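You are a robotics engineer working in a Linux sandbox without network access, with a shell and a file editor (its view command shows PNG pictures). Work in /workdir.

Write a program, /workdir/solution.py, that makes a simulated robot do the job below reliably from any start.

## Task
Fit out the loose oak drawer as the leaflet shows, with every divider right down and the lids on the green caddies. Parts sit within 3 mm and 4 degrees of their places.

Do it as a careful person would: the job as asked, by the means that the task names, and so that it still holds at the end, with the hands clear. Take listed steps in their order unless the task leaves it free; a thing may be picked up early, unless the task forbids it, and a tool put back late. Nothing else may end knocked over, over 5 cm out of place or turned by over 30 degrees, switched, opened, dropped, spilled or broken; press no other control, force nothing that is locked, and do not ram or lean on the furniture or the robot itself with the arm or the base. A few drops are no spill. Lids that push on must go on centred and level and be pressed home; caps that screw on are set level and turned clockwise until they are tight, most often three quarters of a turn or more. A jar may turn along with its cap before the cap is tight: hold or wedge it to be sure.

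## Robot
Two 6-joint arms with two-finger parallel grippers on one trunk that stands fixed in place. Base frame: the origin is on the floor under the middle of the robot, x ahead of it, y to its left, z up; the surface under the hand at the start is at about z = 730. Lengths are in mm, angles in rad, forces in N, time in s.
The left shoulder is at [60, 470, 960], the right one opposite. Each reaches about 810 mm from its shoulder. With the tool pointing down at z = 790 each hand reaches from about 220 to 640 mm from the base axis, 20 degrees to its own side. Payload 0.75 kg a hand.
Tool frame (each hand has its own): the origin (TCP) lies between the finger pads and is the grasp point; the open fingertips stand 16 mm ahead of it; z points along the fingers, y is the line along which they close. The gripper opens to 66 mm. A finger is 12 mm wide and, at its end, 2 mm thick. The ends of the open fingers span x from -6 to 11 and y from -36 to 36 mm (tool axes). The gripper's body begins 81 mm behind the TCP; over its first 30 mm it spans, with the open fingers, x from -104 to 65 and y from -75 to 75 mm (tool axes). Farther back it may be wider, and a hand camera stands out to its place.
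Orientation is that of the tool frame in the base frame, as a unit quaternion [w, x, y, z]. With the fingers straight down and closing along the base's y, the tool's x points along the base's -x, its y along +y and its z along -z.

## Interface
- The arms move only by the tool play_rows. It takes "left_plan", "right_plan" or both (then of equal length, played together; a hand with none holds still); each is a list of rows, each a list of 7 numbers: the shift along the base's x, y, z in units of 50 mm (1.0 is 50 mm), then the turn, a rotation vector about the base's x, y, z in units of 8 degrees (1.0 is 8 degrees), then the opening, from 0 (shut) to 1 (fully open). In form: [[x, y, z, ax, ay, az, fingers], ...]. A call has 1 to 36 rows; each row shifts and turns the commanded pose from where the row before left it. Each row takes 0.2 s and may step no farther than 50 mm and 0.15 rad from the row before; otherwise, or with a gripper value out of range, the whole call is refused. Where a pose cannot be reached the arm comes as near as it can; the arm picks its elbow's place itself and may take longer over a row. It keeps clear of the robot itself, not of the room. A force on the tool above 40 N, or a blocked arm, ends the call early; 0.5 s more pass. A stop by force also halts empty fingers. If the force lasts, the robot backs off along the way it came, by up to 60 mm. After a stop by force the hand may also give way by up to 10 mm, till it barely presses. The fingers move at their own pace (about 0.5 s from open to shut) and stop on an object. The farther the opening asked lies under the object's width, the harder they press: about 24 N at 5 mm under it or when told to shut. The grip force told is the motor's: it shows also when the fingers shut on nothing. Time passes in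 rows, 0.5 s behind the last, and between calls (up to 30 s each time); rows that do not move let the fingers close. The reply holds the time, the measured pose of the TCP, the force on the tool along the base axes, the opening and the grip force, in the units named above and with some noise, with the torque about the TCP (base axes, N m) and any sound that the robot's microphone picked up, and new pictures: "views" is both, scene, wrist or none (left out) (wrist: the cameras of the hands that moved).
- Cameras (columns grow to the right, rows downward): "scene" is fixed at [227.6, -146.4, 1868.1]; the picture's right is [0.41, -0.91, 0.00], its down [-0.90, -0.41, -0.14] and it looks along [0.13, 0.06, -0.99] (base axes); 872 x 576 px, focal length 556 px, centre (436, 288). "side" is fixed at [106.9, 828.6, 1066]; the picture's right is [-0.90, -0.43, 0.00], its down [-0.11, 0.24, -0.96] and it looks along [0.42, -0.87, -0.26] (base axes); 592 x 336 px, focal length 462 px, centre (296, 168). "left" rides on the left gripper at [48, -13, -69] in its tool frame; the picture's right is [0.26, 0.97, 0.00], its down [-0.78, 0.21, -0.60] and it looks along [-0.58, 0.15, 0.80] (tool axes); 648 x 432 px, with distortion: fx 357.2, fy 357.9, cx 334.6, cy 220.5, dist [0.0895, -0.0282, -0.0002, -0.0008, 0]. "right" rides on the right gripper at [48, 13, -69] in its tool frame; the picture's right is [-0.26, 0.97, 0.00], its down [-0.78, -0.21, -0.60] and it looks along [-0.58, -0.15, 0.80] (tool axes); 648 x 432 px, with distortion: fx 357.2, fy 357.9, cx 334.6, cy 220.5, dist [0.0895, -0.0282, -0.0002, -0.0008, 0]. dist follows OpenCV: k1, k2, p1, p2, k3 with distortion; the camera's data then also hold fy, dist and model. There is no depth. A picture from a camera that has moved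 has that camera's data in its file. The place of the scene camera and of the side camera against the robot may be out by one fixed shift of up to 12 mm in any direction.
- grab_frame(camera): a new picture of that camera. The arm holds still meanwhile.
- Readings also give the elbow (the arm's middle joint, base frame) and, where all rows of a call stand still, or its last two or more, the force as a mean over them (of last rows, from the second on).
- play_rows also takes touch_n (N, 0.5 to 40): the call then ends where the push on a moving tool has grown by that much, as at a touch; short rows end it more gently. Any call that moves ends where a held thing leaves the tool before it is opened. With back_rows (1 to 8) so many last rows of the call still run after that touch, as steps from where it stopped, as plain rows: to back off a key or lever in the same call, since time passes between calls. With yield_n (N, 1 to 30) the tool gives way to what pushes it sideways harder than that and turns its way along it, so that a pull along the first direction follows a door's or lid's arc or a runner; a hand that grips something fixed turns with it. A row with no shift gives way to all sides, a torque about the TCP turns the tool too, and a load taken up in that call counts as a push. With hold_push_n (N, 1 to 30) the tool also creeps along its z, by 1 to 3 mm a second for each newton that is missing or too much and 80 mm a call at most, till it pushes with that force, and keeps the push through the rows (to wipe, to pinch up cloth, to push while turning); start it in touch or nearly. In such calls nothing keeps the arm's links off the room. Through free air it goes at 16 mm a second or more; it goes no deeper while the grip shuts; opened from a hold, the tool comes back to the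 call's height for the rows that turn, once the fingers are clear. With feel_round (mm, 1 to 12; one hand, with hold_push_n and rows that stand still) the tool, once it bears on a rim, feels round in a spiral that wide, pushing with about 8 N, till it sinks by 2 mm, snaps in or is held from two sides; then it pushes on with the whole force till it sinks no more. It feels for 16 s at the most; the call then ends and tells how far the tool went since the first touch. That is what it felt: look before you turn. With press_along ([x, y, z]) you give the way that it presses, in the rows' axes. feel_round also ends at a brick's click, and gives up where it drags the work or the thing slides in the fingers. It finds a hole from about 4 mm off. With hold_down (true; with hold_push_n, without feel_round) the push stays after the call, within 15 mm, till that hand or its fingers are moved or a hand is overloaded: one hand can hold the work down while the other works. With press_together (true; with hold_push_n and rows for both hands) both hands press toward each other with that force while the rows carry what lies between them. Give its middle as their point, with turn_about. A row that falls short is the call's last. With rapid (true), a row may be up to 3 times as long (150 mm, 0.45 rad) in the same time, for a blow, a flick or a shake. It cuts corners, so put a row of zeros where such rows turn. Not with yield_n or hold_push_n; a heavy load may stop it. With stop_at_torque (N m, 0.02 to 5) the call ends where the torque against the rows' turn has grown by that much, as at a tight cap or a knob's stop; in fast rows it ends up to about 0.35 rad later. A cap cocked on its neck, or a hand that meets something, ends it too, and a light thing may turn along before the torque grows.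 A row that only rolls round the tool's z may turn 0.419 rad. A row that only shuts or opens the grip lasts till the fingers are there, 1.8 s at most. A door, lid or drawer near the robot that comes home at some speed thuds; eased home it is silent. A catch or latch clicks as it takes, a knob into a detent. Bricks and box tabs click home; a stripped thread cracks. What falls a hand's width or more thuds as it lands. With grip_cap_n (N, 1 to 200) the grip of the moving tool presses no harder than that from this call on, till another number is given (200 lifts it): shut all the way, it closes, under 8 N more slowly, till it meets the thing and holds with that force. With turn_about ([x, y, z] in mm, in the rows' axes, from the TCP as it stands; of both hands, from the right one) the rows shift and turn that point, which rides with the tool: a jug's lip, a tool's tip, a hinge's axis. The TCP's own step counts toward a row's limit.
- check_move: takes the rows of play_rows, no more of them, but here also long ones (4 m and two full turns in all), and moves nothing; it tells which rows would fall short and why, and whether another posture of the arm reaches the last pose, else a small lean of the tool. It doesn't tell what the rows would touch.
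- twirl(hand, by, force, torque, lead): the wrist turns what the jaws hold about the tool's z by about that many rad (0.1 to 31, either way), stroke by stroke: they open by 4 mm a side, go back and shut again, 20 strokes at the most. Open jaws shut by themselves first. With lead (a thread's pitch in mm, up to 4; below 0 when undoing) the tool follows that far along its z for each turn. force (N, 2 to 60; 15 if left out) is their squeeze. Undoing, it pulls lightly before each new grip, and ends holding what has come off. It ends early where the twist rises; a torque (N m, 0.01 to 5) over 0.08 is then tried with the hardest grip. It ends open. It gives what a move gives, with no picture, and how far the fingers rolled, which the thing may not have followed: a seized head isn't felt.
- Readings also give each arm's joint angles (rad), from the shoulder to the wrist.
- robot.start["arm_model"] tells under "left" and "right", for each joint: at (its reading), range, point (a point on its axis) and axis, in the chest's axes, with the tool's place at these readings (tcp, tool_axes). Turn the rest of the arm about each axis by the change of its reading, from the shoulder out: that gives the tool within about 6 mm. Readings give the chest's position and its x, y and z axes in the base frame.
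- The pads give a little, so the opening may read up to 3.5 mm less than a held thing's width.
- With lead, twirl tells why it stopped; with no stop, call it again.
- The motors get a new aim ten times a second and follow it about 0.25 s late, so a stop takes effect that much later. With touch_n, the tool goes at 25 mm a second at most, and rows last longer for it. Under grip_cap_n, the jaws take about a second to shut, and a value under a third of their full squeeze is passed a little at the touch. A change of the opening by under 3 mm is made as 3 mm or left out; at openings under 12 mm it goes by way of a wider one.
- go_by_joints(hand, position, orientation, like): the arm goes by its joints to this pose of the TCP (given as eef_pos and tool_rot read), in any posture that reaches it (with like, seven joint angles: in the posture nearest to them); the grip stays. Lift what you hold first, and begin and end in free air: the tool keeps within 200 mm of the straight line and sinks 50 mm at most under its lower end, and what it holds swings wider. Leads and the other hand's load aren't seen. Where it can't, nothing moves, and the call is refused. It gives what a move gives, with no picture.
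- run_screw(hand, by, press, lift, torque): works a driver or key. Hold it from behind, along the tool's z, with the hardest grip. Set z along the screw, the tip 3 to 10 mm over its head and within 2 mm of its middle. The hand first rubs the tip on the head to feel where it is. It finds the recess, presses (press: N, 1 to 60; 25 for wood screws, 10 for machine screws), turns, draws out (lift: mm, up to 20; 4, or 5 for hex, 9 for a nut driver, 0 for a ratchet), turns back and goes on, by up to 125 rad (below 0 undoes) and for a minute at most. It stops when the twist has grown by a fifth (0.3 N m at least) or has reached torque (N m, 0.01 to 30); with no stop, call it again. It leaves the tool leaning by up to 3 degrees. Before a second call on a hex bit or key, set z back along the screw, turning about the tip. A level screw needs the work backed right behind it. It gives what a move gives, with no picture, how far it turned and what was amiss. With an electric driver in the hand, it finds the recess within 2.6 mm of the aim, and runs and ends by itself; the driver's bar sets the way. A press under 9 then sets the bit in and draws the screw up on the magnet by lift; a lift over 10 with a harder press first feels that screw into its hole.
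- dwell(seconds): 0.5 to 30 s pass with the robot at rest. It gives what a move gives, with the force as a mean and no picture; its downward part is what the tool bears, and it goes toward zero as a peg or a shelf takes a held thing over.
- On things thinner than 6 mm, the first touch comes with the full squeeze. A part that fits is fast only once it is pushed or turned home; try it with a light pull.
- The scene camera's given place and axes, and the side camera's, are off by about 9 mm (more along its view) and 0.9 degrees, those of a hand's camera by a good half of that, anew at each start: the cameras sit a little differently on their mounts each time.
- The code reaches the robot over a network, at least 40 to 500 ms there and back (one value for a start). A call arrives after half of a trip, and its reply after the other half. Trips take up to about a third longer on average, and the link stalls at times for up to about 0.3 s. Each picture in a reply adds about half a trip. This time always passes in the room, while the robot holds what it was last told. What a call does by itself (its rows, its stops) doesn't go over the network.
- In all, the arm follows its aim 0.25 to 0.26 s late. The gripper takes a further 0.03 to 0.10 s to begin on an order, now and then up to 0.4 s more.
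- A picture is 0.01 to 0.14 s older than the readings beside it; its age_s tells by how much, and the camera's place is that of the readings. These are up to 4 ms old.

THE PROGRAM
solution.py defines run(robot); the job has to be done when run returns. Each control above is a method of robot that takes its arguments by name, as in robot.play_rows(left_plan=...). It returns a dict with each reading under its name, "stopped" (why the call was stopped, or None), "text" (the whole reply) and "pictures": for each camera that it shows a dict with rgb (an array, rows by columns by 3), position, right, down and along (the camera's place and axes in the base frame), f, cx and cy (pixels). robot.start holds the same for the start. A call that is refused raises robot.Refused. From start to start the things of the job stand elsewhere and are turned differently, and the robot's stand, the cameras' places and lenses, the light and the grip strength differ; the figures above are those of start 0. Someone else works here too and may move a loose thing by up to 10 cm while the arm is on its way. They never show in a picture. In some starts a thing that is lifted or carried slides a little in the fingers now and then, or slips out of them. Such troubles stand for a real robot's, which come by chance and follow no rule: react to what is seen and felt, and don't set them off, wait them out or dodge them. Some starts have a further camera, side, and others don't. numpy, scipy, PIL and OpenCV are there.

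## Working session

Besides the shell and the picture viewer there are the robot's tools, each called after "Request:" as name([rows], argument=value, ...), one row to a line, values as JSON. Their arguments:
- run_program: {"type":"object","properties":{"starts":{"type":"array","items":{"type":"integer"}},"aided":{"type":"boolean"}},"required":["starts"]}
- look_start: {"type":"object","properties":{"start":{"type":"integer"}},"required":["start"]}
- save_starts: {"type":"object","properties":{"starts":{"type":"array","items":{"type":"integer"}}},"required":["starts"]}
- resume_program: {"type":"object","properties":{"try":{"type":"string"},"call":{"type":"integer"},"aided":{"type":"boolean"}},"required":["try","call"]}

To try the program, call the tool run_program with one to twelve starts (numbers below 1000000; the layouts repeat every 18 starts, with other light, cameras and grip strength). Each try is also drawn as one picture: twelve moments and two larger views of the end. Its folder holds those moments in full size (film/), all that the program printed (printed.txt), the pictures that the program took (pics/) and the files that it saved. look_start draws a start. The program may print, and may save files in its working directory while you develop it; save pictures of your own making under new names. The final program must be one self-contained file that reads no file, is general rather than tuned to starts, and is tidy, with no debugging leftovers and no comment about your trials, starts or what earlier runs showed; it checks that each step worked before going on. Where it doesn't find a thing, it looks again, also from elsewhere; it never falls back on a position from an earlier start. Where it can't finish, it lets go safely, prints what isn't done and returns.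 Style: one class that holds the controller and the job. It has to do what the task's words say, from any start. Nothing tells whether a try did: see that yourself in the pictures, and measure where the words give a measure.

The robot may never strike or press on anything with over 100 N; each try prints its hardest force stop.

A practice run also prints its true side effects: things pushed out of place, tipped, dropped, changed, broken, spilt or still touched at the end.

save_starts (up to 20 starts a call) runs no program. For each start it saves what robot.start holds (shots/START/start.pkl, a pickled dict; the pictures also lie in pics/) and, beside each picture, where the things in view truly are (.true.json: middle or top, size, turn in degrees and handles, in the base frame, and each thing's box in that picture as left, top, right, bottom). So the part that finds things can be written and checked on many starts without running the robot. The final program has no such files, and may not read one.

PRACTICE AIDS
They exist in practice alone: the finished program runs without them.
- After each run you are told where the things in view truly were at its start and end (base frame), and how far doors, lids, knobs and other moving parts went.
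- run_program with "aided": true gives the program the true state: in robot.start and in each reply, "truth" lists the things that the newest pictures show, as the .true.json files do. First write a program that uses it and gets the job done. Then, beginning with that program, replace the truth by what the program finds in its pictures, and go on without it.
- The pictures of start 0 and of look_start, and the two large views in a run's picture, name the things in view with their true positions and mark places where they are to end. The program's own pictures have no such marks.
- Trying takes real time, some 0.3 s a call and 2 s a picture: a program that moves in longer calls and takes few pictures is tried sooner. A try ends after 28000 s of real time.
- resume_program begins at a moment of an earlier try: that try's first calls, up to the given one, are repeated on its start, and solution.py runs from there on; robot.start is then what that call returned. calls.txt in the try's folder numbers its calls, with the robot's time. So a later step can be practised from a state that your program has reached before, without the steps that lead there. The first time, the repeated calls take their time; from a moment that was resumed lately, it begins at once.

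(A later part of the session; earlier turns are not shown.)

```bash
cd /workdir && sed -n 420,850p src/50_job.py
```

```text
    def check_hold(self, arm):
        """Makes sure that the hand still has its part."""
        if not self.grips(arm, arm.grasp):
            raise Trouble(f"the {arm.held.kind} has slipped in the {arm.hand} hand")

    def in_hand(self, arm, covariance):
        """A covariance of the held part that is given at the pads, in base axes."""
        return carried(covariance, self.tool(arm) @ pose(10 * Z), arm.held.pose[:3, 3])

    def doubt_in_hand(self, arm):
        """How a held part may lie off its known place between the pads."""
        degrees = (0.8, 1.4, 3) if arm.held.kind == "lid" else (0.45, 1.4, 0.45)
        return self.in_hand(arm, spread((1.3, 0.8, 1.5), degrees))

    def measure_held(self, arm, slack=0.0):
        """Looks at a held part with both cameras, and learns how it lies in the hand if that has changed."""
        part, grip = arm.held, arm.grip
        arm.grip = lined_up(arm.grasp, inverse(grip @ arm.grasp.pose), 0.6)
        self.look(list(self.arms.values()), [(part, self.doubt_in_hand(arm))])
        self.check_hold(arm)
        changed = np.abs(corner_shifts(part.shape, part.pose, self.tool(arm) @ grip)).max() > slack
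        arm.grip = inverse(self.tool(arm)) @ part.pose if changed else grip

    def watch(self, arm, drop=0.0, tried=()):
        """Brings the free hand to a new stance where its camera tells most about the part in this one."""
        observer, part, tool = self.arms[OTHER[arm.hand]], arm.held, self.tool(arm)
        box, lower = part.shape.solids[0], pose(-0.3 * drop * Z)
        lowered, hands = make_thing(part.shape, lower @ part.pose), [
            hand_obstacle(pose(-share * drop * Z) @ tool, self.width(arm) + 20) for share in (0.3, 1)]
        points = place(part.pose, block(np.linspace(*box[:, 0], 4), *box.T[1:]))
        lens, world = self.lens(observer), self.surroundings(part) + [lowered, hands[0]]
        mount, known, options = lens.pose, np.linalg.inv(4 * self.doubt_in_hand(arm)), []
        levers = np.concatenate([np.c_[np.eye(3), np.cross(np.eye(3), point - part.pose[:3, 3]).T] for point in points])
        for _, stance in self.viewpoints(observer, points, (190, 250, 320, 400), leans=(0, -17, -34, -50),
                                         room=30, also=hands):
            lens.pose = stance @ mount
            left = levers @ np.linalg.inv(known + information(lens, lowered, world)) @ levers.T
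            repeats = sum(np.linalg.norm(offset(stance, other)[3:]) < 0.7 for other in tried)
            options.append((np.log(left.trace()) / 2 + 1.5 * self.awkwardness(observer, stance) + repeats, stance))
        self.go_to_first(observer, sorted(options, key=lambda option: option[0]))

    # ------------------------------------------------------------ taking and passing parts

    def approach(self, arm, thing, way, doubt):
        """Brings the hand behind its grasp on a thing, and looks at the thing from there."""
        behind = thing.pose @ way.tool @ pose(-62 * Z)
        obstacles = self.surroundings() + self.other_arm(arm)
        openings = [opening for opening in (FULL_OPENING, 48) if opening > way.opening
                    and clearance(place(behind, hand_points(opening)), obstacles) > 10]
        self.travel(arm, behind, max(openings + [way.opening]))
        if thing is self.drawer:
            self.look([arm])
        else:
            self.look([arm], [(thing, doubt)])
        if thing.agree < 0.45:
            raise Trouble(f"the {thing.kind} is not where it was")

    def pinch(self, arm, tool, opening):
        """Moves the fingers in along their length and shuts them."""
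        arm.opening = opening
        self.move(arm, tool @ pose(-40 * Z))
        self.settle(arm, tool @ pose(-26 * Z), 2.0, tries=3)
        friction = arm.sag.copy(), arm.play.copy()
        for back in (12, 4, 0):
            self.move(arm, tool @ pose(-back * Z), 8)
            if (inverse(tool) @ self.tool(arm))[2, 3] < -back - 7.5:
                arm.sag, arm.play = friction
                self.move(arm, tool @ pose(-62 * Z), free=False)
                raise Trouble(f"the {arm.hand} fingers have met something")
        self.settle(arm, tool, 1.2, tries=2)
        self.fingers(arm, 0)

    def note_hold(self, arm, part, grasp, meant):
        """Notes how a part lies in the shut fingers, which have lined it up with their pads."""
        if not self.grips(arm, grasp):
            raise Trouble(f"the {arm.hand} hand has missed the {part.kind}")
        arm.held, arm.grasp, arm.grip = part, grasp, lined_up(grasp, inverse(part.pose @ meant) @ self.tool(arm))

    def take(self, arm, part, grasp, way):
        """Picks up a part that rests somewhere."""
        part.sure = False
        self.approach(arm, part, way, spread((1.5, 1.5, 1.0), (0.3, 0.3, 0.9)))
        self.pinch(arm, part.pose @ way.tool, way.opening)
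        part.seat = None
        self.note_hold(arm, part, grasp, way.tool)
        self.move(arm, pose(40 * Z) @ self.tool(arm), 8, free=False)
        self.check_hold(arm)

    def let_go(self, arm, away):
        """Eases the push, opens the fingers as far as there is room, and draws them off by a step."""
        self.drive(arm, [arm.joints], free=False)
        others, room = self.surroundings(arm.held) + self.other_arm(arm), arm.grasp.spare if arm.held else FULL_OPENING
        spares = [spare for spare in (26, 20, 15) if clearance(
            place(self.tool(arm), hand_points(min(self.width(arm) + spare, FULL_OPENING))), others) > 2]
        arm.held = None
        self.fingers(arm, self.width(arm) + min(max(spares + [10]), room))
        self.move(arm, pose(away) @ self.tool(arm), 10, free=False)

    def hand_over(self, giver, taker, grasp):
        """Passes the held part to the other hand, in the air."""
        part = giver.held
        where = meeting(giver, inverse(giver.grip), taker, grasp.pose)
        if where is None:
            raise Trouble(f"the hands cannot meet at the {part.kind}")
        self.travel(giver, where @ inverse(giver.grip))
        self.watch(giver)
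        self.measure_held(giver)
        self.move(giver, where @ inverse(giver.grip))
        opening = min(grasp.width + 18, FULL_OPENING)
        self.travel(taker, part.pose @ grasp.pose @ pose(-60 * Z), opening)
        self.check_hold(giver)
        self.pinch(taker, part.pose @ grasp.pose, opening)
        self.note_hold(taker, part, grasp, grasp.pose)
        self.let_go(giver, -60 * self.tool(giver)[:3, 2])
        self.check_hold(taker)

    def put_down(self, arm):
        """Sets the held part down on a free and level spot."""
        part = arm.held
        self.move(arm, raised(self.tool(arm), BOARD_TOP + 130), 10, free=False)
        others, options = self.surroundings(part), []
        ground, apart = ground_of(others, self.board), self.surroundings(part, self.board)[2:]
        spots = place(self.board.pose, block(range(-150, 100, 50), range(-540, 541, 45), [0]))
        for spot, yaw, roll in itertools.product(spots, range(0, 360, 30), (0, 90, -90, 180)):
            where = pose(spot) @ turn(Z, yaw) @ turn(X, roll)
            if strain(arm, where @ inverse(arm.grip)) < np.inf:
                points = place(where, part.shape.outline)
                heights = ground(points)
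                if np.ptp(heights) < 1 and abs(heights[0] - BOARD_TOP) < BOARD_THICK + 1:
                    lift = pose((heights[0] - points[:, 2].min() + 1) * Z)
                    tool, room = lift @ where @ inverse(arm.grip), clearance(place(lift, points), apart, 40)
                    cost = stance_cost(arm, tool, self.width(arm) + 10, others) + bool(roll) + (40 / (room + 1)) ** 2
                    options.append((cost + np.linalg.norm(offset(tool, self.tool(arm))) / 300, tool))
        cost, tool = min(options, key=lambda option: option[0], default=(np.inf, None))
        if cost == np.inf:
            raise Trouble(f"there is no room to put the {part.kind} down")
        self.travel(arm, pose(40 * Z) @ tool)
        self.settle(arm, pose(8 * Z) @ tool, 2.0, tries=3)
        self.push_through(arm, [pose(-3 * Z) @ tool])
        self.let_go(arm, 60 * Z)

    def empty_hands(self):
        """Lets go of what the fingers are shut on; a part that only one hand holds is put down first."""
        for arm in self.arms.values():
            if arm.held and self.width(arm) < 2:
                arm.held = None
        for arm in sorted(self.arms.values(), key=lambda arm: arm.held is not None):
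            if arm.held and not self.arms[OTHER[arm.hand]].held:
                self.put_down(arm)
            elif arm.opening == 0:
                self.let_go(arm, -60 * self.tool(arm)[:3, 2])

    # ------------------------------------------------------------ putting parts in

    def push_through(self, arm, tools, pace=5.0):
        """Leads the tool through poses that may lie beyond what it touches."""
        path, start = [], tool_at(arm, arm.goal)
        for tool in tools:
            path += self.line(arm, start, tool, 14)
            start = tool
        self.drive(arm, path, pace, pushing=True)

    def press(self, arm, newtons):
        self.drive(arm, [arm.joints + give(arm, -newtons * Z)], 7, pushing=True)

    def misfit(self, part, seat):
        """Where the part's corners are from where they belong, in the drawer's axes."""
        return corner_shifts(part.shape, inverse(self.drawer.pose) @ part.pose, seat)

    def over(self, arm, seat, height, aside=(0, 0)):
        """The tool pose that holds the part so high over its seat."""
        return self.drawer.pose @ pose([*aside, height]) @ seat @ inverse(arm.grip)

    def sink(self, arm, seat, top, bottom, radius):
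        """Lowers the held part between two heights over its seat, weaving in a star so that it finds its way in."""
        heights = np.arange(top, max(bottom, 2), -1.0) if radius else []
        tools = [self.over(arm, seat, height, radius * turn(Z, 135 * stroke)[:2, 0])
                 for stroke, height in enumerate(heights)]
        self.push_through(arm, tools + [self.over(arm, seat, bottom)], 7)

    def check_reach(self, arm, seat):
        """Makes sure that the hand can still bring its part to the seat, as the part now lies in it."""
        tool = self.over(arm, seat, 0)
        if np.linalg.norm(span(arm, tool)) > LONGEST + 6 or not clearance(place(tool, PALM_POINTS), [self.drawer]):
            raise Trouble(f"the {arm.held.kind} has turned too far in the {arm.hand} hand")

    def lower(self, arm, seat, level, home, weave):
        """Works the held part down from a height over its seat; tells whether it has come within `home` of it.
        Where it is blocked, it is lifted and lined up anew, and weaves more widely."""
        part, blocked, blocks = arm.held, True, 0
        lever = part.shape.bounds[1, 0]
        while blocks < 4:
            self.check_reach(arm, seat)
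            if blocked:
                self.move(arm, self.over(arm, seat, level + 5), free=False)
                self.settle(arm, self.over(arm, seat, level + 5), 2.0, lever, 1)
                self.measure_held(arm)
                self.check_reach(arm, seat)
                self.settle(arm, self.over(arm, seat, level + 1), 1.0, lever, 3)
            goal = level - 14 if level > 14 else -3
            self.sink(arm, seat, level, goal, weave + 0.6 * blocks if goal > 0 or blocked else 0)
            self.measure_held(arm, 2.5)
            heights = self.misfit(part, seat)[:, 2]
            if goal < 0 and heights.max() < home:
                return True
            blocked = heights.max() > max(goal, 0) + 7 or goal < 0
            level, blocks = (heights.max() + 4, blocks + 1) if blocked else (min(goal, heights.mean()), blocks)
        return False

    def centre_lid(self, arm, seat):
        """Eases a lid that is on, and with it the caddy, to the middle of their cell; gives its seat there."""
        middles = [pose(where[:3, 3], seat[:3, :3]) for _, where in STEPS[-1]]
        seat, aside = min(middles, key=lambda middle: np.linalg.norm(middle - seat)), np.zeros(2)
        for attempt in range(4):
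            off = self.misfit(arm.held, seat).mean(0)[:2]
            if np.linalg.norm(off) < 1.4:
                break
            aside -= 0.5 * off * bool(attempt)
            self.push_through(arm, [self.over(arm, seat, height, aside) for height in (3, -3)], 7)
            self.measure_held(arm, 1.0)
        return seat

    def put_in(self, arm, seat):
        """Lowers the held part into its seat, under the eye of the other hand, and lets it go."""
        part, stances = arm.held, []
        level, home, weave, force = (10, 3.5, 0.8, 16) if part.kind == "lid" else (RIM - FLOOR + 4, 8, 2.4, 8)
        self.travel(arm, self.over(arm, seat, level + 30))
        for _ in range(3):
            self.check_hold(arm)
            self.watch(arm, level + 30, stances)
            self.measure_held(arm)
            if self.lower(arm, seat, level, home, weave):
                break
            self.move(arm, self.over(arm, seat, level + 30), free=False)
            stances.append(self.tool(self.arms[OTHER[arm.hand]]))
        else:
            if self.caddy_under(seat):
                self.caddy_under(seat).sure = False
            raise Trouble(f"the {part.kind} does not go in")
        if part.kind == "lid":
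            seat = self.centre_lid(arm, seat)
        self.press(arm, force)
        self.let_go(arm, 45 * Z)
        part.seat = seat
        self.carry_fitted()
        self.verify(part)

    def confirm(self, part, views):
        """Tells whether these views, to which a part has just been fitted, show it in its seat."""
        evidences = [make_evidence(view, self.surroundings(part)) for view in views]
        part.sure = part.seen > 15 and part.agree > 0.5 and self.is_fitted(part) and presence(evidences, part)[1] > 0.3
        return part.sure

    def verify(self, part):
        """Makes sure that a part sits in its seat, if need be by looking from other sides."""
        views = []
        for attempt in range(3):
            if attempt:
                views += self.examine(part, views)
            if self.confirm(part, self.look(list(self.arms.values()), [(part, spread(0.8, 0.6))])):
                return
        raise Trouble(f"the {part.kind} does not sit in its place")

    # ------------------------------------------------------------ the drawer

    def way_to_slide(self, distance):
        """The hand and grasp for sliding the drawer so far toward the robot; None where there is no room for it."""
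        shift, options = pose(-distance * X), []
        loose = [part for part in self.parts if part.seat is None]
        points = place(self.drawer.pose, self.drawer.shape.outline)
        if any(clearance(points - share * distance * X, loose) == 0 for share in np.linspace(0, 1, 16)):
            return None
        for arm, along, yaw, lean in itertools.product(self.arms.values(), (0, 58, -30), (90, -90), (0, -20, 20)):
            grasp = pose([-132, along, RIM - 12]) @ turn(Z, yaw) @ DOWN @ turn(Y, lean) @ pose((4 - TIP) * Z)
            tool = self.drawer.pose @ grasp
            cost = stance_cost(arm, tool, 34, self.surroundings()[1:]) + ((along - 15) / 50) ** 2 + (lean / 30) ** 2
            cost += stance_cost(arm, shift @ tool, 34, [self.trunk()] * bool(distance > 0))
            options += [(cost, arm, grasp)] * bool(cost < np.inf)
        return min(options, key=lambda option: option[0])[1:] if options else None

    def slide_drawer(self, distance):
        """Takes the drawer by its near wall and slides it so far toward the robot."""
        arm, grasp = self.way_to_slide(distance)
        self.park(self.arms[OTHER[arm.hand]])
        self.approach(arm, self.drawer, Record(tool=grasp, opening=34), None)
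        self.pinch(arm, self.drawer.pose @ grasp, 34)
        if not 7 < self.width(arm) < 16:
            raise Trouble("the hand has missed the drawer's wall")
        start, stood = self.tool(arm), self.drawer.pose
        way, asked, aside = np.sign(distance), 0.0, 0.0
        try:
            for _ in range(5):
                gone = offset(self.tool(arm), start)
                lacking = abs(distance) + 4 + way * gone[0]
                if lacking < 8 or asked > abs(distance) + 75:
                    break
                asked += min(lacking, abs(distance) + 80 - asked)
                aside = np.clip(aside + self.home[1, 3] - stood[1, 3] - gone[1], -30, 30)    # the arm gives sideways
                self.push_through(arm, [pose([-way * asked, aside, 0]) @ start], 10)
            self.drive(arm, [arm.joints], free=False)
        finally:
            self.drawer.pose = pose(offset(self.tool(arm), start)[:3] * [1, 1, 0]) @ stood
            self.carry_fitted()
        self.fingers(arm, 34)
        self.move(arm, pose(70 * Z) @ self.tool(arm), free=False)
        self.look_at_drawer(arm, [(self.drawer, resting(2.5, 1.2))])

    def look_at_drawer(self, arm, doubts):
        rim = place(self.drawer.pose, block((-130, 130), (-140, 0, 140), [RIM]))
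        self.go_to_first(arm, self.viewpoints(arm, rim, (320, 380)))
        return self.look([arm], doubts)

    def slides(self):
        """The slides that are worth a thought: none, one as far toward the robot as there is room, and some less."""
        slides = np.arange(130, 50, -10) - self.drawn()
        farthest = next((slide for slide in slides if self.way_to_slide(slide)), 0)
        others = [slide for slide in np.array([90, 45, 0]) - self.drawn()
                  if slide < farthest - 18 and self.way_to_slide(slide)]
        return [0] + [slide for slide in [farthest] + others if abs(slide) > 18]

    def after_slide(self, shift, things):
        """The things as they would stand with the drawer shifted."""
        return [make_thing(thing.shape, shift @ thing.pose) if thing is self.drawer or thing.seat is not None else thing
                for thing in things]

    def drawn(self):
        """How far the drawer has been slid toward the robot."""
        return self.home[0, 3] - self.drawer.pose[0, 3]

    # ------------------------------------------------------------ the job

    def is_fitted(self, part):
        return any(sits_in(part, kind, seat) for step in STEPS for kind, seat in step)

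    def caddy_under(self, seat):
        return next((part for part in self.parts if sits_in(part, "green caddy", pose(-29 * Z) @ seat)), None)

    def open_seats(self):
        """The places of the leaflet that are still to be filled, in its order. Those of lids follow the caddies."""
        seats = []
        for kind, seat in itertools.chain(*STEPS):
            if not any(sits_in(part, kind, seat) for part in self.parts):
                caddy = self.caddy_under(seat)
                if caddy:
                    seat = pose([*caddy.seat[:2, 3], seat[2, 3]]) @ turn(Z, heading(caddy.seat))
                seats.append((kind, seat))
        return seats

    def plan(self, kind, seat):
        """The cheapest way to fill a seat: which part, by which holds, and how far to slide the drawer first."""
        grasps, best = self.grasps[kind], Record(cost=np.inf)
        parts = [part for part in self.parts if part.kind == kind and not self.is_fitted(part)]
        parts = [part for part in parts if part.seat is not None] or parts
        for rough, slide in itertools.product((False, True), self.slides()):
            shift = pose(-slide * X)
            on_bench = inverse(self.board.pose) @ shift @ self.drawer.pose @ seat
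            overhang = self.board.shape.bounds[0, 0] - on_bench[0, 3]
            extra = SLIDE_COST * bool(slide) + (self.drawn() + slide) / 150 + max(overhang, 0) / 8
            if extra + 3 * rough > best.cost or rough and best.cost < 6:
                continue
            targets = [Record(seat=seat @ twist, pose=shift @ self.drawer.pose @ seat @ twist)
                       for twist in SHAPES[kind].symmetries]
            loose = [part for part in self.parts if not self.is_fitted(part)]
            puts = ways_to_put(self.arms, grasps, targets, self.after_slide(shift, self.surroundings(*loose)))
            for part in parts if puts else []:
                twin, *others = self.after_slide(shift, [part] + self.surroundings(part))
                picks = ways_to_pick(self.arms, twin, grasps, others, rough)
                route, cost = find_route(self.arms, grasps, picks, puts)
                if cost + extra < best.cost:
                    best = Record(cost=cost + extra, slide=slide, part=part, route=route, way=picks[route[0]],
                                  seat=puts[route[-1]].target.seat)
        return best

    def fill(self, kind, seat):
        """Brings a part of this kind to the seat, or slides the drawer to where that can be done."""
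        plan = self.plan(kind, seat)
        if plan.cost == np.inf:
            raise Trouble(f"no {kind} can be reached")
        if plan.slide:
            return self.slide_drawer(plan.slide)
        holds = [(self.arms[hand], self.grasps[kind][index]) for hand, index in plan.route]
        try:
            self.take(holds[0][0], plan.part, holds[0][1], plan.way)
            for (giver, _), (taker, grasp) in zip(holds, holds[1:]):
                self.hand_over(giver, taker, grasp)
            self.put_in(holds[-1][0], plan.seat)
        except Trouble:
            for _, grasp in holds:
                grasp.cost += 0.6    # so that the next try is a different one
            raise

    def finish(self):
        """Slides the drawer back to where it stood, and checks the parts that lie on top of the others."""
        if abs(self.drawn()) > 25 and self.way_to_slide(-self.drawn()):
            self.slide_drawer(-self.drawn())
        uppermost = [part for part in self.parts if part.kind in ("short divider", "walnut caddy", "lid")]
        views = self.look_at_drawer(self.arms["right"], [(part, spread(0.6, 0.5)) for part in uppermost])
        for part in [part for part in uppermost if not self.confirm(part, views)]:
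            self.verify(part)

    def attempt(self, *actions):
        """Does these things in turn; tells whether all went well."""
        try:
            for action in actions:
                action()
            return True
        except (Trouble, self.robot.Refused) as trouble:
            print(f"Trouble: {trouble}.")
            return False

    def fill_all(self):
        for _ in range(3 * sum(KIT.values())):
            if not self.open_seats():
                return
            self.fill(*self.open_seats()[0])
        raise Trouble("the job makes no headway")

    def do_job(self):
        """Works through the leaflet; after any trouble it frees the hands, looks anew and goes on."""
        done = any(self.attempt(self.empty_hands, self.survey, self.fill_all, self.finish) for _ in range(ATTEMPTS))
        self.attempt(self.empty_hands, *[partial(self.park, arm) for arm in self.arms.values()])
        left = [kind for kind, _ in self.open_seats()]
        print("The drawer is fitted out." if done else f"Not done: {', '.join(left) or 'the last check'}.")


def run(robot):
    DrawerFitter(robot).do_job()
```

```bash
cd /workdir && cat src/20_shapes.py src/25_arm.py
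```

```text
# ---------------------------------------------------------------- the things, as unions of boxes

OAK, PLY, WALNUT, PAINT, FELT, BRASS, UNKNOWN = range(7)
TOP_COLOUR = np.array([[216, 185, 144], [219, 198, 159], [122, 98, 85], [184, 214, 213],
                       [85, 101, 90], [208, 179, 104], [115, 110, 100]], float)
SIDE_COLOUR = np.array([[112, 87, 58], [85, 69, 42], [44, 31, 22], [66, 78, 72],
                        [110, 90, 62], [150, 112, 50], [115, 110, 100]], float)

BOARD_TOP = 739.0        # height of the kit board, the plane that all measuring refers to
BOARD_THICK = 9.0
FLOOR, RIM = 10.0, 55.0  # the drawer's floor and the top of its walls, over its underside
LANES = (-65.0, 0.0, 65.0)
SHORT_ROW, LONG_ROW, CELL_ROW = 30.0, -74.0, -106.5
GROOVE = 4.6             # half the width of grooves and notches
NOTCHES = {"lane divider": [(-SHORT_ROW, 8), (-LONG_ROW, 8)], "one-slot divider": [(-LONG_ROW, 8)],
           "long divider": [(x, -8) for x in LANES], "short divider": [(27.5, -8)]}    # the x and z of their middles


def carve(boxes, cut):
    """What is left of boxes (rows of low and high corner) outside the cut."""
    left = []
    for box in boxes:
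        if (np.minimum(box[1], cut[1]) <= np.maximum(box[0], cut[0])).any():
            left.append(box)
            continue
        box = box.copy()
        for axis in (2, 0, 1):
            for side, sticks_out in enumerate((box[0, axis] < cut[0, axis], box[1, axis] > cut[1, axis])):
                if sticks_out:
                    piece = box.copy()
                    piece[1 - side, axis] = box[side, axis] = cut[side, axis]
                    left.append(piece)
    return left


def creases(boxes):
    """The straight edges of a union of boxes, as pairs of end points."""
    ticks = [np.unique(boxes[:, :, axis]) for axis in range(3)]
    full = np.zeros([len(t) + 1 for t in ticks], int)
    for box in boxes:
        full[tuple(slice(*np.searchsorted(ticks[a], box[:, a]) + 1) for a in range(3))] = 1
    edges = []
    for a, b, c in ((0, 1, 2), (1, 2, 0), (2, 0, 1)):
        cells = full.transpose(a, b, c)
        code = cells[:, :-1, :-1] + 2 * cells[:, 1:, :-1] + 4 * cells[:, :-1, 1:] + 8 * cells[:, 1:, 1:]
        code[np.isin(code, (3, 5, 10, 12, 15))] = 0
        for j, k in zip(*np.nonzero(code.any(0))):
            changes = np.flatnonzero(np.diff(code[:, j, k]))
            for first, last in zip(changes, changes[1:]):
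                if code[first + 1, j, k]:
                    edge = np.empty((2, 3))
                    edge[:, a], edge[:, b], edge[:, c] = ticks[a][[first, last]], ticks[b][j], ticks[c][k]
                    edges.append(edge)
    return np.array(edges)


def corners(limits):
    return np.array(limits, float).reshape(3, 2).T


def skin(boxes, pitch):
    """Points on the surfaces of boxes."""
    points = []
    for box in boxes:
        grid = block(*[np.linspace(low, high, int(np.ceil((high - low) / pitch)) + 1) for low, high in box.T])
        points.append(grid[((grid == box[0]) | (grid == box[1])).any(1)])
    return np.concatenate(points)


def make_shape(kind, solids, cuts=(), rounded=(), turns=1):
    """Solids are (material, x0, x1, y0, y1, z0, z1); the rounded ones show no straight edges.
    The shape looks the same in so many `turns` about its upright axis."""
    boxes, materials = [], []
    for material, *limits in solids:
        pieces = [corners(limits)]
        for cut in cuts:
            pieces = carve(pieces, corners(cut))
        boxes += pieces
        materials += [material] * len(pieces)
    edges = creases(np.array(boxes))
    boxes = np.array(boxes + [corners(limits) for _, *limits in rounded])
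    materials = np.array(materials + [solid[0] for solid in rounded])
    return Record(kind=kind, boxes=boxes, materials=materials, edges=edges,
                  bounds=np.array([boxes[:, 0].min(0), boxes[:, 1].max(0)]),
                  solids=np.array([corners(limits) for _, *limits in (*solids, *rounded)]),
                  skin=skin([corners(solids[0][1:])], 3) if kind.endswith("divider") else None,
                  outline=skin([corners(limits) for _, *limits in (*solids, *rounded)], 18),
                  symmetries=[turn(Z, 360 * k / turns) for k in range(turns)])


def divider_shape(kind, material, length, turns=1):
    return make_shape(kind, [(material, -length / 2, length / 2, -4, 4, -16, 16)],
                      [(x - GROOVE, x + GROOVE, -4, 4, z - 8, z + 8) for x, z in NOTCHES[kind]], turns=turns)


def caddy_shape(kind, material):
    return make_shape(kind, [(material, -27, 27, -27, 27, -29, 29)], [(-22, 22, -22, 22, -29, 29)],
                      [(UNKNOWN, -22, 22, -22, 22, -29, -24)], turns=4)


SHAPES = {shape.kind: shape for shape in (
    make_shape("drawer",
               [(PLY, -126, 126, -135, 135, 0, FLOOR), (OAK, -138, 138, -147, -135, 0, RIM),
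                (OAK, -138, 138, 135, 147, 0, RIM), (OAK, -138, -126, -135, 135, 0, RIM),
                (OAK, 126, 138, -135, 135, 0, RIM), (PAINT, -147, 147, 147, 165, 0, 100)],
               [(x - GROOVE, x + GROOVE, -140, 140, FLOOR, RIM) for x in LANES]
               + [(-131, 131, y - GROOVE, y + GROOVE, FLOOR, RIM) for y in (SHORT_ROW, LONG_ROW)],
               [(BRASS, -14, 14, 165, 194, 44, 72)]),
    make_shape("board",
               [(FELT, -189, 189, -459, 459, -BOARD_THICK, 0), (PLY, -126, -104, 235, 440, 0, 14),
                (PLY, 89, 111, 235, 440, 0, 14), (PLY, 90, 130, -305, -205, 0, 14)],
               [(-130, 130, y - 5, y + 5, 4, 14) for y in (-285, -225, 255, 310, 365, 420)]),
    divider_shape("lane divider", OAK, 278),
    divider_shape("one-slot divider", OAK, 278),
    divider_shape("long divider", WALNUT, 260, turns=2),
    divider_shape("short divider", WALNUT, 75),
    caddy_shape("green caddy", PAINT),
    caddy_shape("walnut caddy", WALNUT),
    make_shape("lid", [(OAK, -27, 27, -27, 27, 0, 5), (OAK, -21, 21, -21, 21, -8, 0)], (),
               [(BRASS, -7.5, 7.5, -7.5, 7.5, 5, 23)], turns=4))}
TABLE = make_shape("table", [(PLY, -212, 340, -594, 594, -40, -BOARD_THICK)])
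BACKDROP = make_shape("leaflet and tool block",
                      [(UNKNOWN, 215, 260, -160, 410, -9, 100), (UNKNOWN, 245, 360, -160, 410, 100, 270),
                       (UNKNOWN, 219, 289, -360, -170, -9, 55), (UNKNOWN, 232, 276, -255, -200, 55, 220),
                       (UNKNOWN, 236, 272, -335, -295, 55, 200)])

# The places of the leaflet, step by step: the kind of part and its pose in the drawer.
ALONG_LANE = turn(Z, -90)
STEPS = [[("one-slot divider", pose([0, 0, FLOOR + 16]) @ ALONG_LANE)]
         + [("lane divider", pose([x, 0, FLOOR + 16]) @ ALONG_LANE) for x in (LANES[2], LANES[0])],
         [("long divider", pose([0, LONG_ROW, FLOOR + 16]))],
         [("short divider", pose([x, SHORT_ROW, FLOOR + 16]) @ turn(Z, 180 * (x > 0))) for x in (92.5, -92.5)],
         [("green caddy", pose([x, CELL_ROW, FLOOR + 29])) for x in (97.5, -97.5)]
         + [("walnut caddy", pose([x, CELL_ROW, FLOOR + 29])) for x in (32.5, -32.5)],
         [("lid", pose([x, CELL_ROW, FLOOR + 58])) for x in (97.5, -97.5)]]
KIT = Counter(kind for step in STEPS for kind, _ in step)
OAK_DIVIDERS = ("one-slot divider", "lane divider")


def make_thing(shape, where):
    return Record(shape=shape, kind=shape.kind, pose=where, seat=None, sure=False)


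def on_board(matrix):
    """The pose, set level on the board."""
    return pose([*matrix[:2, 3], BOARD_TOP]) @ turn(Z, heading(matrix))


def corner_shifts(shape, where, origin):
    """How far the corners of a shape lie, in one pose, from where they lie in another."""
    points = block(*shape.solids[0].T)
    return place(where, points) - place(origin, points)


def sits_in(part, kind, seat):
    """Whether the part is of this kind and right down in this seat."""
    return part.kind == kind and part.seat is not None and any(
        (np.abs(corner_shifts(part.shape, part.seat, seat @ twist)) < [5, 5, 2.5]).all()
        for twist in part.shape.symmetries)


def cast(things, eye, directions):
    """For rays from one point: the distance to the first surface, its material and how far it faces up."""
    count = len(directions)
    if count > 20000:
        halves = [cast(things, eye, half) for half in np.array_split(directions, 2)]
        return tuple(map(np.concatenate, zip(*halves)))
    reach, material, up = np.full(count, np.inf), np.full(count, UNKNOWN), np.ones(count)
    for thing in things:
        start = place(inverse(thing.pose), eye)
        slopes = 1 / (directions @ thing.pose[:3, :3] + 1e-12)
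        planes = (thing.shape.bounds - start)[:, None] * slopes
        near = np.flatnonzero((planes.min(0).max(1) < np.minimum(planes.max(0).min(1), reach))
                              & (planes.max(0).min(1) > 0))
        planes = (thing.shape.boxes - start).transpose(1, 0, 2)[:, None] * slopes[near, None]
        entries = np.minimum(*planes)
        enter, leave = entries.max(2), np.maximum(*planes).min(2)
        enter[(enter >= leave) | (enter < 0)] = np.inf
        box = enter.argmin(1)
        hit = np.flatnonzero(enter.min(1) < reach[near])
        rays, box = near[hit], box[hit]
        face = entries[hit, box].argmax(1)
        reach[rays], material[rays] = enter[hit, box], thing.shape.materials[box]
        up[rays] = -np.sign(slopes[rays, face]) * thing.pose[2, face]
    return reach, material, up


def shade(material, up):
    """The usual colour of a surface."""
    lit = np.clip((up - 0.2) / 0.6, 0, 1)[..., None]
    return lit * TOP_COLOUR[material] + (1 - lit) * SIDE_COLOUR[material]



# ---------------------------------------------------------------- the arm

SIDE = {"left": -1, "right": 1}
OTHER = {"left": "right", "right": "left"}
DOWN = turn(Y, 180)      # fingers straight down, closing along the base's y
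FULL_OPENING, TIP = 66.0, 16.0
UPPER_ARM, FOREARM, HAND = np.array([60.0, 0, 300]), 300.0, 199.7
LONGEST = 588.0          # the greatest distance from shoulder to wrist that is used; the arm is straight at 606
STIFFNESS = np.array([145, 300, 300, 50, 90, 6]) * 1e3   # of the joints, N mm a rad
ERROR_SIZES = np.r_[0.025, 0.025, 0.03, 0.05, 0.05, 0.04, 20, 20, 8, 7, 7, 7, np.radians([1, 1, 1])]   # see make_arm
JOINT_RANGE = np.array([[-2.9, -1.7, 0.1, -2.85, 0.25, -2.85], [2.9, 1.16, 2.9, 2.85, 2.1, 2.85]])


def shoulder(hand):
    return np.array([60.0, -470.0 * SIDE[hand], 960.0])


def links(hand, joints):
    """The frames of the six joints, then that of the tool."""
    angles = np.degrees(joints) * [SIDE[hand], 1, 1, SIDE[hand], 1, SIDE[hand]]
    frames = [pose(shoulder(hand))]
    for shift, axis, angle in zip((0 * Z, 0 * Z, UPPER_ARM, FOREARM * Z, 0 * Z, 0 * Z), (Z, Y, Y, Z, Y, Z), angles):
        frames.append(frames[-1] @ pose(shift) @ turn(axis, angle))
    return frames[1:] + [frames[-1] @ pose(HAND * Z)]


def joints_for(hand, tool):
    """Joint angles for a tool pose, with the elbow up."""
    upper, lean = np.linalg.norm(UPPER_ARM), np.arctan2(UPPER_ARM[0], UPPER_ARM[2])
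    span = tool[:3, 3] - HAND * tool[:3, 2] - shoulder(hand)
    bend = np.arccos(np.clip((span @ span - upper ** 2 - FOREARM ** 2) / (2 * upper * FOREARM), -1, 1))
    swing = np.arctan2(span[1], span[0])
    lift = np.arctan2(np.hypot(*span[:2]), span[2]) - np.arctan2(FOREARM * np.sin(bend), upper + FOREARM * np.cos(bend))
    rest = (turn(Z, np.degrees(swing)) @ turn(Y, np.degrees(lift + bend)))[:3, :3].T @ tool[:3, :3]
    roll, pitch, twist = np.arctan2(rest[1, 2], rest[0, 2]), np.arccos(rest[2, 2]), np.arctan2(rest[2, 1], -rest[2, 0])
    return np.array([swing * SIDE[hand], lift - lean, bend + lean, roll * SIDE[hand], pitch, twist * SIDE[hand]])


def make_arm(hand, reading, mount):
    """All that is known of one arm.

    `errors` are what the readings get wrong: six joint angles, the shoulder's place and the camera's mount.
    A joint trails its `aim` by `sag`, and by `play` more in the direction that it last moved."""
    joints = joints_for(hand, reading)
    return Record(hand=hand, mount=mount, joints=joints, goal=joints, aim=joints, opening=FULL_OPENING,
                  errors=np.zeros(15), error_doubt=np.diag(ERROR_SIZES ** 2), looks=0,
                  sag=np.zeros(6), play=np.array([3.5, 22, 7, 4, 4, 4.5]) / 1e3,
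                  lag_doubt=np.array([np.diag([15, size]) ** 2 for size in (2, 8, 4, 3, 3, 2)]) / 1e6,
                  held=None, grasp=None, grip=None, lens=None)


def tool_at(arm, joints, errors=None):
    """Where the tool truly is at these readings."""
    errors = arm.errors if errors is None else errors
    return pose(errors[6:9]) @ links(arm.hand, joints + errors[:6])[-1]


def camera_at(arm, tool, errors=None):
    return tool @ moved(arm.mount, (arm.errors if errors is None else errors)[9:])


def expect(view):
    """Places a hand camera's view by what is known of its arm's errors, and tells how it moves with each of them."""
    arm = view.arm
    *shifted, view.expected = (camera_at(arm, tool_at(arm, view.joints, errors), errors)
                               for errors in arm.errors + 1e-5 * np.eye(16, 15))
    view.levers = np.array([offset(camera, view.expected) for camera in shifted]).T / 1e-5
    view.pose, view.doubt = view.expected, view.levers @ arm.error_doubt @ view.levers.T + spread(0.7, 0.13)


def calibrate(view):
    """Corrects an arm's errors by where its camera has turned out to be, if the picture bears that out."""
    if view.agree > 0.62 and view.seen > 60:
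        arm = view.arm
        gain = arm.error_doubt @ view.levers.T @ np.linalg.inv(view.doubt)
        change = gain @ offset(view.pose, view.expected)
        arm.errors = arm.errors + change
        arm.error_doubt += np.diag((0.08 * change) ** 2) - gain @ (view.doubt - view.covariance) @ gain.T
        arm.error_doubt[:9, :9] += np.diag([0.0004] * 6 + [0.15] * 3) ** 2
        arm.looks += 1


def give(arm, force):
    """How far the joints have to be led on for the tool to push with this force, and no other."""
    spots = np.array([tool_at(arm, joints)[:3, 3] for joints in arm.joints + 1e-5 * np.eye(7, 6)])
    return (spots[:-1] - spots[-1]) @ force / 1e-5 / STIFFNESS


def readings_for(arm, tool):
    """The joint readings that put the tool there, or as near to there as the arm can safely stretch."""
    *level, up = span(arm, tool)
    excess = np.hypot(*level) - np.sqrt(max((LONGEST + 4) ** 2 - up ** 2, 0))
    shift = arm.errors[6:9] + unit(np.r_[level, 0]) * max(excess, 0)
    return joints_for(arm.hand, pose(-shift) @ tool) - arm.errors[:6]


def span(arm, tool):
    """From the shoulder to the wrist."""
    return tool[:3, 3] - HAND * tool[:3, 2] - shoulder(arm.hand) - arm.errors[6:9]


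def strain(arm, tool):
    """How awkward a tool pose is for the arm; infinite where it is out of reach."""
    length = np.linalg.norm(span(arm, tool))
    if not 230 < length < LONGEST or tool[2, 2] > 0.15:
        return np.inf
    joints = readings_for(arm, tool)
    margin = np.minimum(joints - JOINT_RANGE[0], JOINT_RANGE[1] - joints)[3:].min()
    if (np.clip(joints, *JOINT_RANGE) != joints).any():
        return np.inf
    return (max(length - 530, 0) / 45) ** 2 + (max(0.3 - margin, 0) / 0.25) ** 2


def raised(tool, height):
    """The tool pose, lifted if it is under a height."""
    return pose(Z * max(height - tool[2, 3], 0)) @ tool


# ---------------------------------------------------------------- the room that a hand needs

# Cross-sections of a finger, from the tip back: z, then from and to in x, and in y outward from its pad.
FINGER = np.array([[TIP, -3, 7, 0, 2], [-20, -19, 21, 3, 17], [-44, -25, 27, 5, 25], [-70, -19, 19, 7, 25]])
PALM = np.array([corners(limits) for limits in ((-32, 34, -76, 76, -106, -70), (30, 68, -26, 26, -88, -64),
                                                (-106, -25, -24, 24, -134, -88), (-36, 36, -36, 36, -225, -100))])
PALM_POINTS = skin(PALM, 16)
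FOREARM_BOX = corners((-45, 45, -45, 45, -45, FOREARM + 45))
TRUNK = np.array([corners(limits) for limits in ((-300, 216, -700, 700, 0, 838), (-60, 190, 345, 595, 0, 1010),
                                                 (-60, 190, -595, -345, 0, 1010))])


def finger_sections(depths):
    return np.array([np.interp(-np.asarray(depths, float), -FINGER[:, 0], column) for column in FINGER.T]).T


FINGER_POINTS = np.concatenate([block(np.linspace(x0, x1, 3 + int((x1 - x0) / 14)), (y0, y1), [z]) for z, x0, x1, y0, y1
                                in finger_sections([16, 12, 8, 3, -2, -8, -14, -20, -28, -36, -44, -53, -62])])


def hand_points(opening):
    """Points on the hand's surface, in tool axes."""
    finger = FINGER_POINTS + Y * opening / 2
    return np.r_[finger, finger * [1, -1, 1], PALM_POINTS]


def hand_obstacle(tool, opening):
    """The hand as a thing for the other one to keep clear of."""
    sections = finger_sections([16, 10, 4, -4, -12, -20, -32, -44, -70])
    boxes = [corners((min(a[1], b[1]), max(a[2], b[2]), -b[4] - opening / 2, b[4] + opening / 2, b[0], a[0]))
             for a, b in zip(sections, sections[1:])]
    return obstacle(np.r_[boxes, PALM], tool)


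def obstacle(boxes, where):
    return make_thing(Record(kind="obstacle", solids=boxes, boxes=boxes, materials=np.full(len(boxes), UNKNOWN),
                             bounds=np.array([boxes[:, 0].min(0), boxes[:, 1].max(0)])), where)


def forearm_frame(arm, tool):
    return pose(arm.errors[6:9]) @ links(arm.hand, readings_for(arm, tool) + arm.errors[:6])[2]


def arm_hulls(arm, tool, opening):
    """Point sets in the base frame whose convex hulls cover the arm."""
    finger = np.concatenate([block((x0, x1), (y0, 1.3 * y1), [z]) for z, x0, x1, y0, y1 in FINGER]) + Y * opening / 2
    hulls = [place(tool, hull) for hull in (finger, finger * [1, -1, 1], *(block(*box.T) for box in PALM))]
    forearm = place(forearm_frame(arm, tool), block(*FOREARM_BOX.T))
    return hulls + [forearm, np.r_[forearm[::2], shoulder(arm.hand) + block(*[(-55, 55)] * 3)]]


def clearance(points, things, enough=30.0):
    """The least distance from the points to the things, up to `enough`."""
    for thing in things:
        local = place(inverse(thing.pose), points)
        local = local[((local > thing.shape.bounds[0] - enough) & (local < thing.shape.bounds[1] + enough)).all(1)]
        if len(local):
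            gaps = np.maximum(thing.shape.solids[:, None, 0] - local, local - thing.shape.solids[:, None, 1])
            enough = min(enough, np.sqrt((np.maximum(gaps, 0) ** 2).sum(2).min()))
            if enough == 0:
                break
    return enough
```

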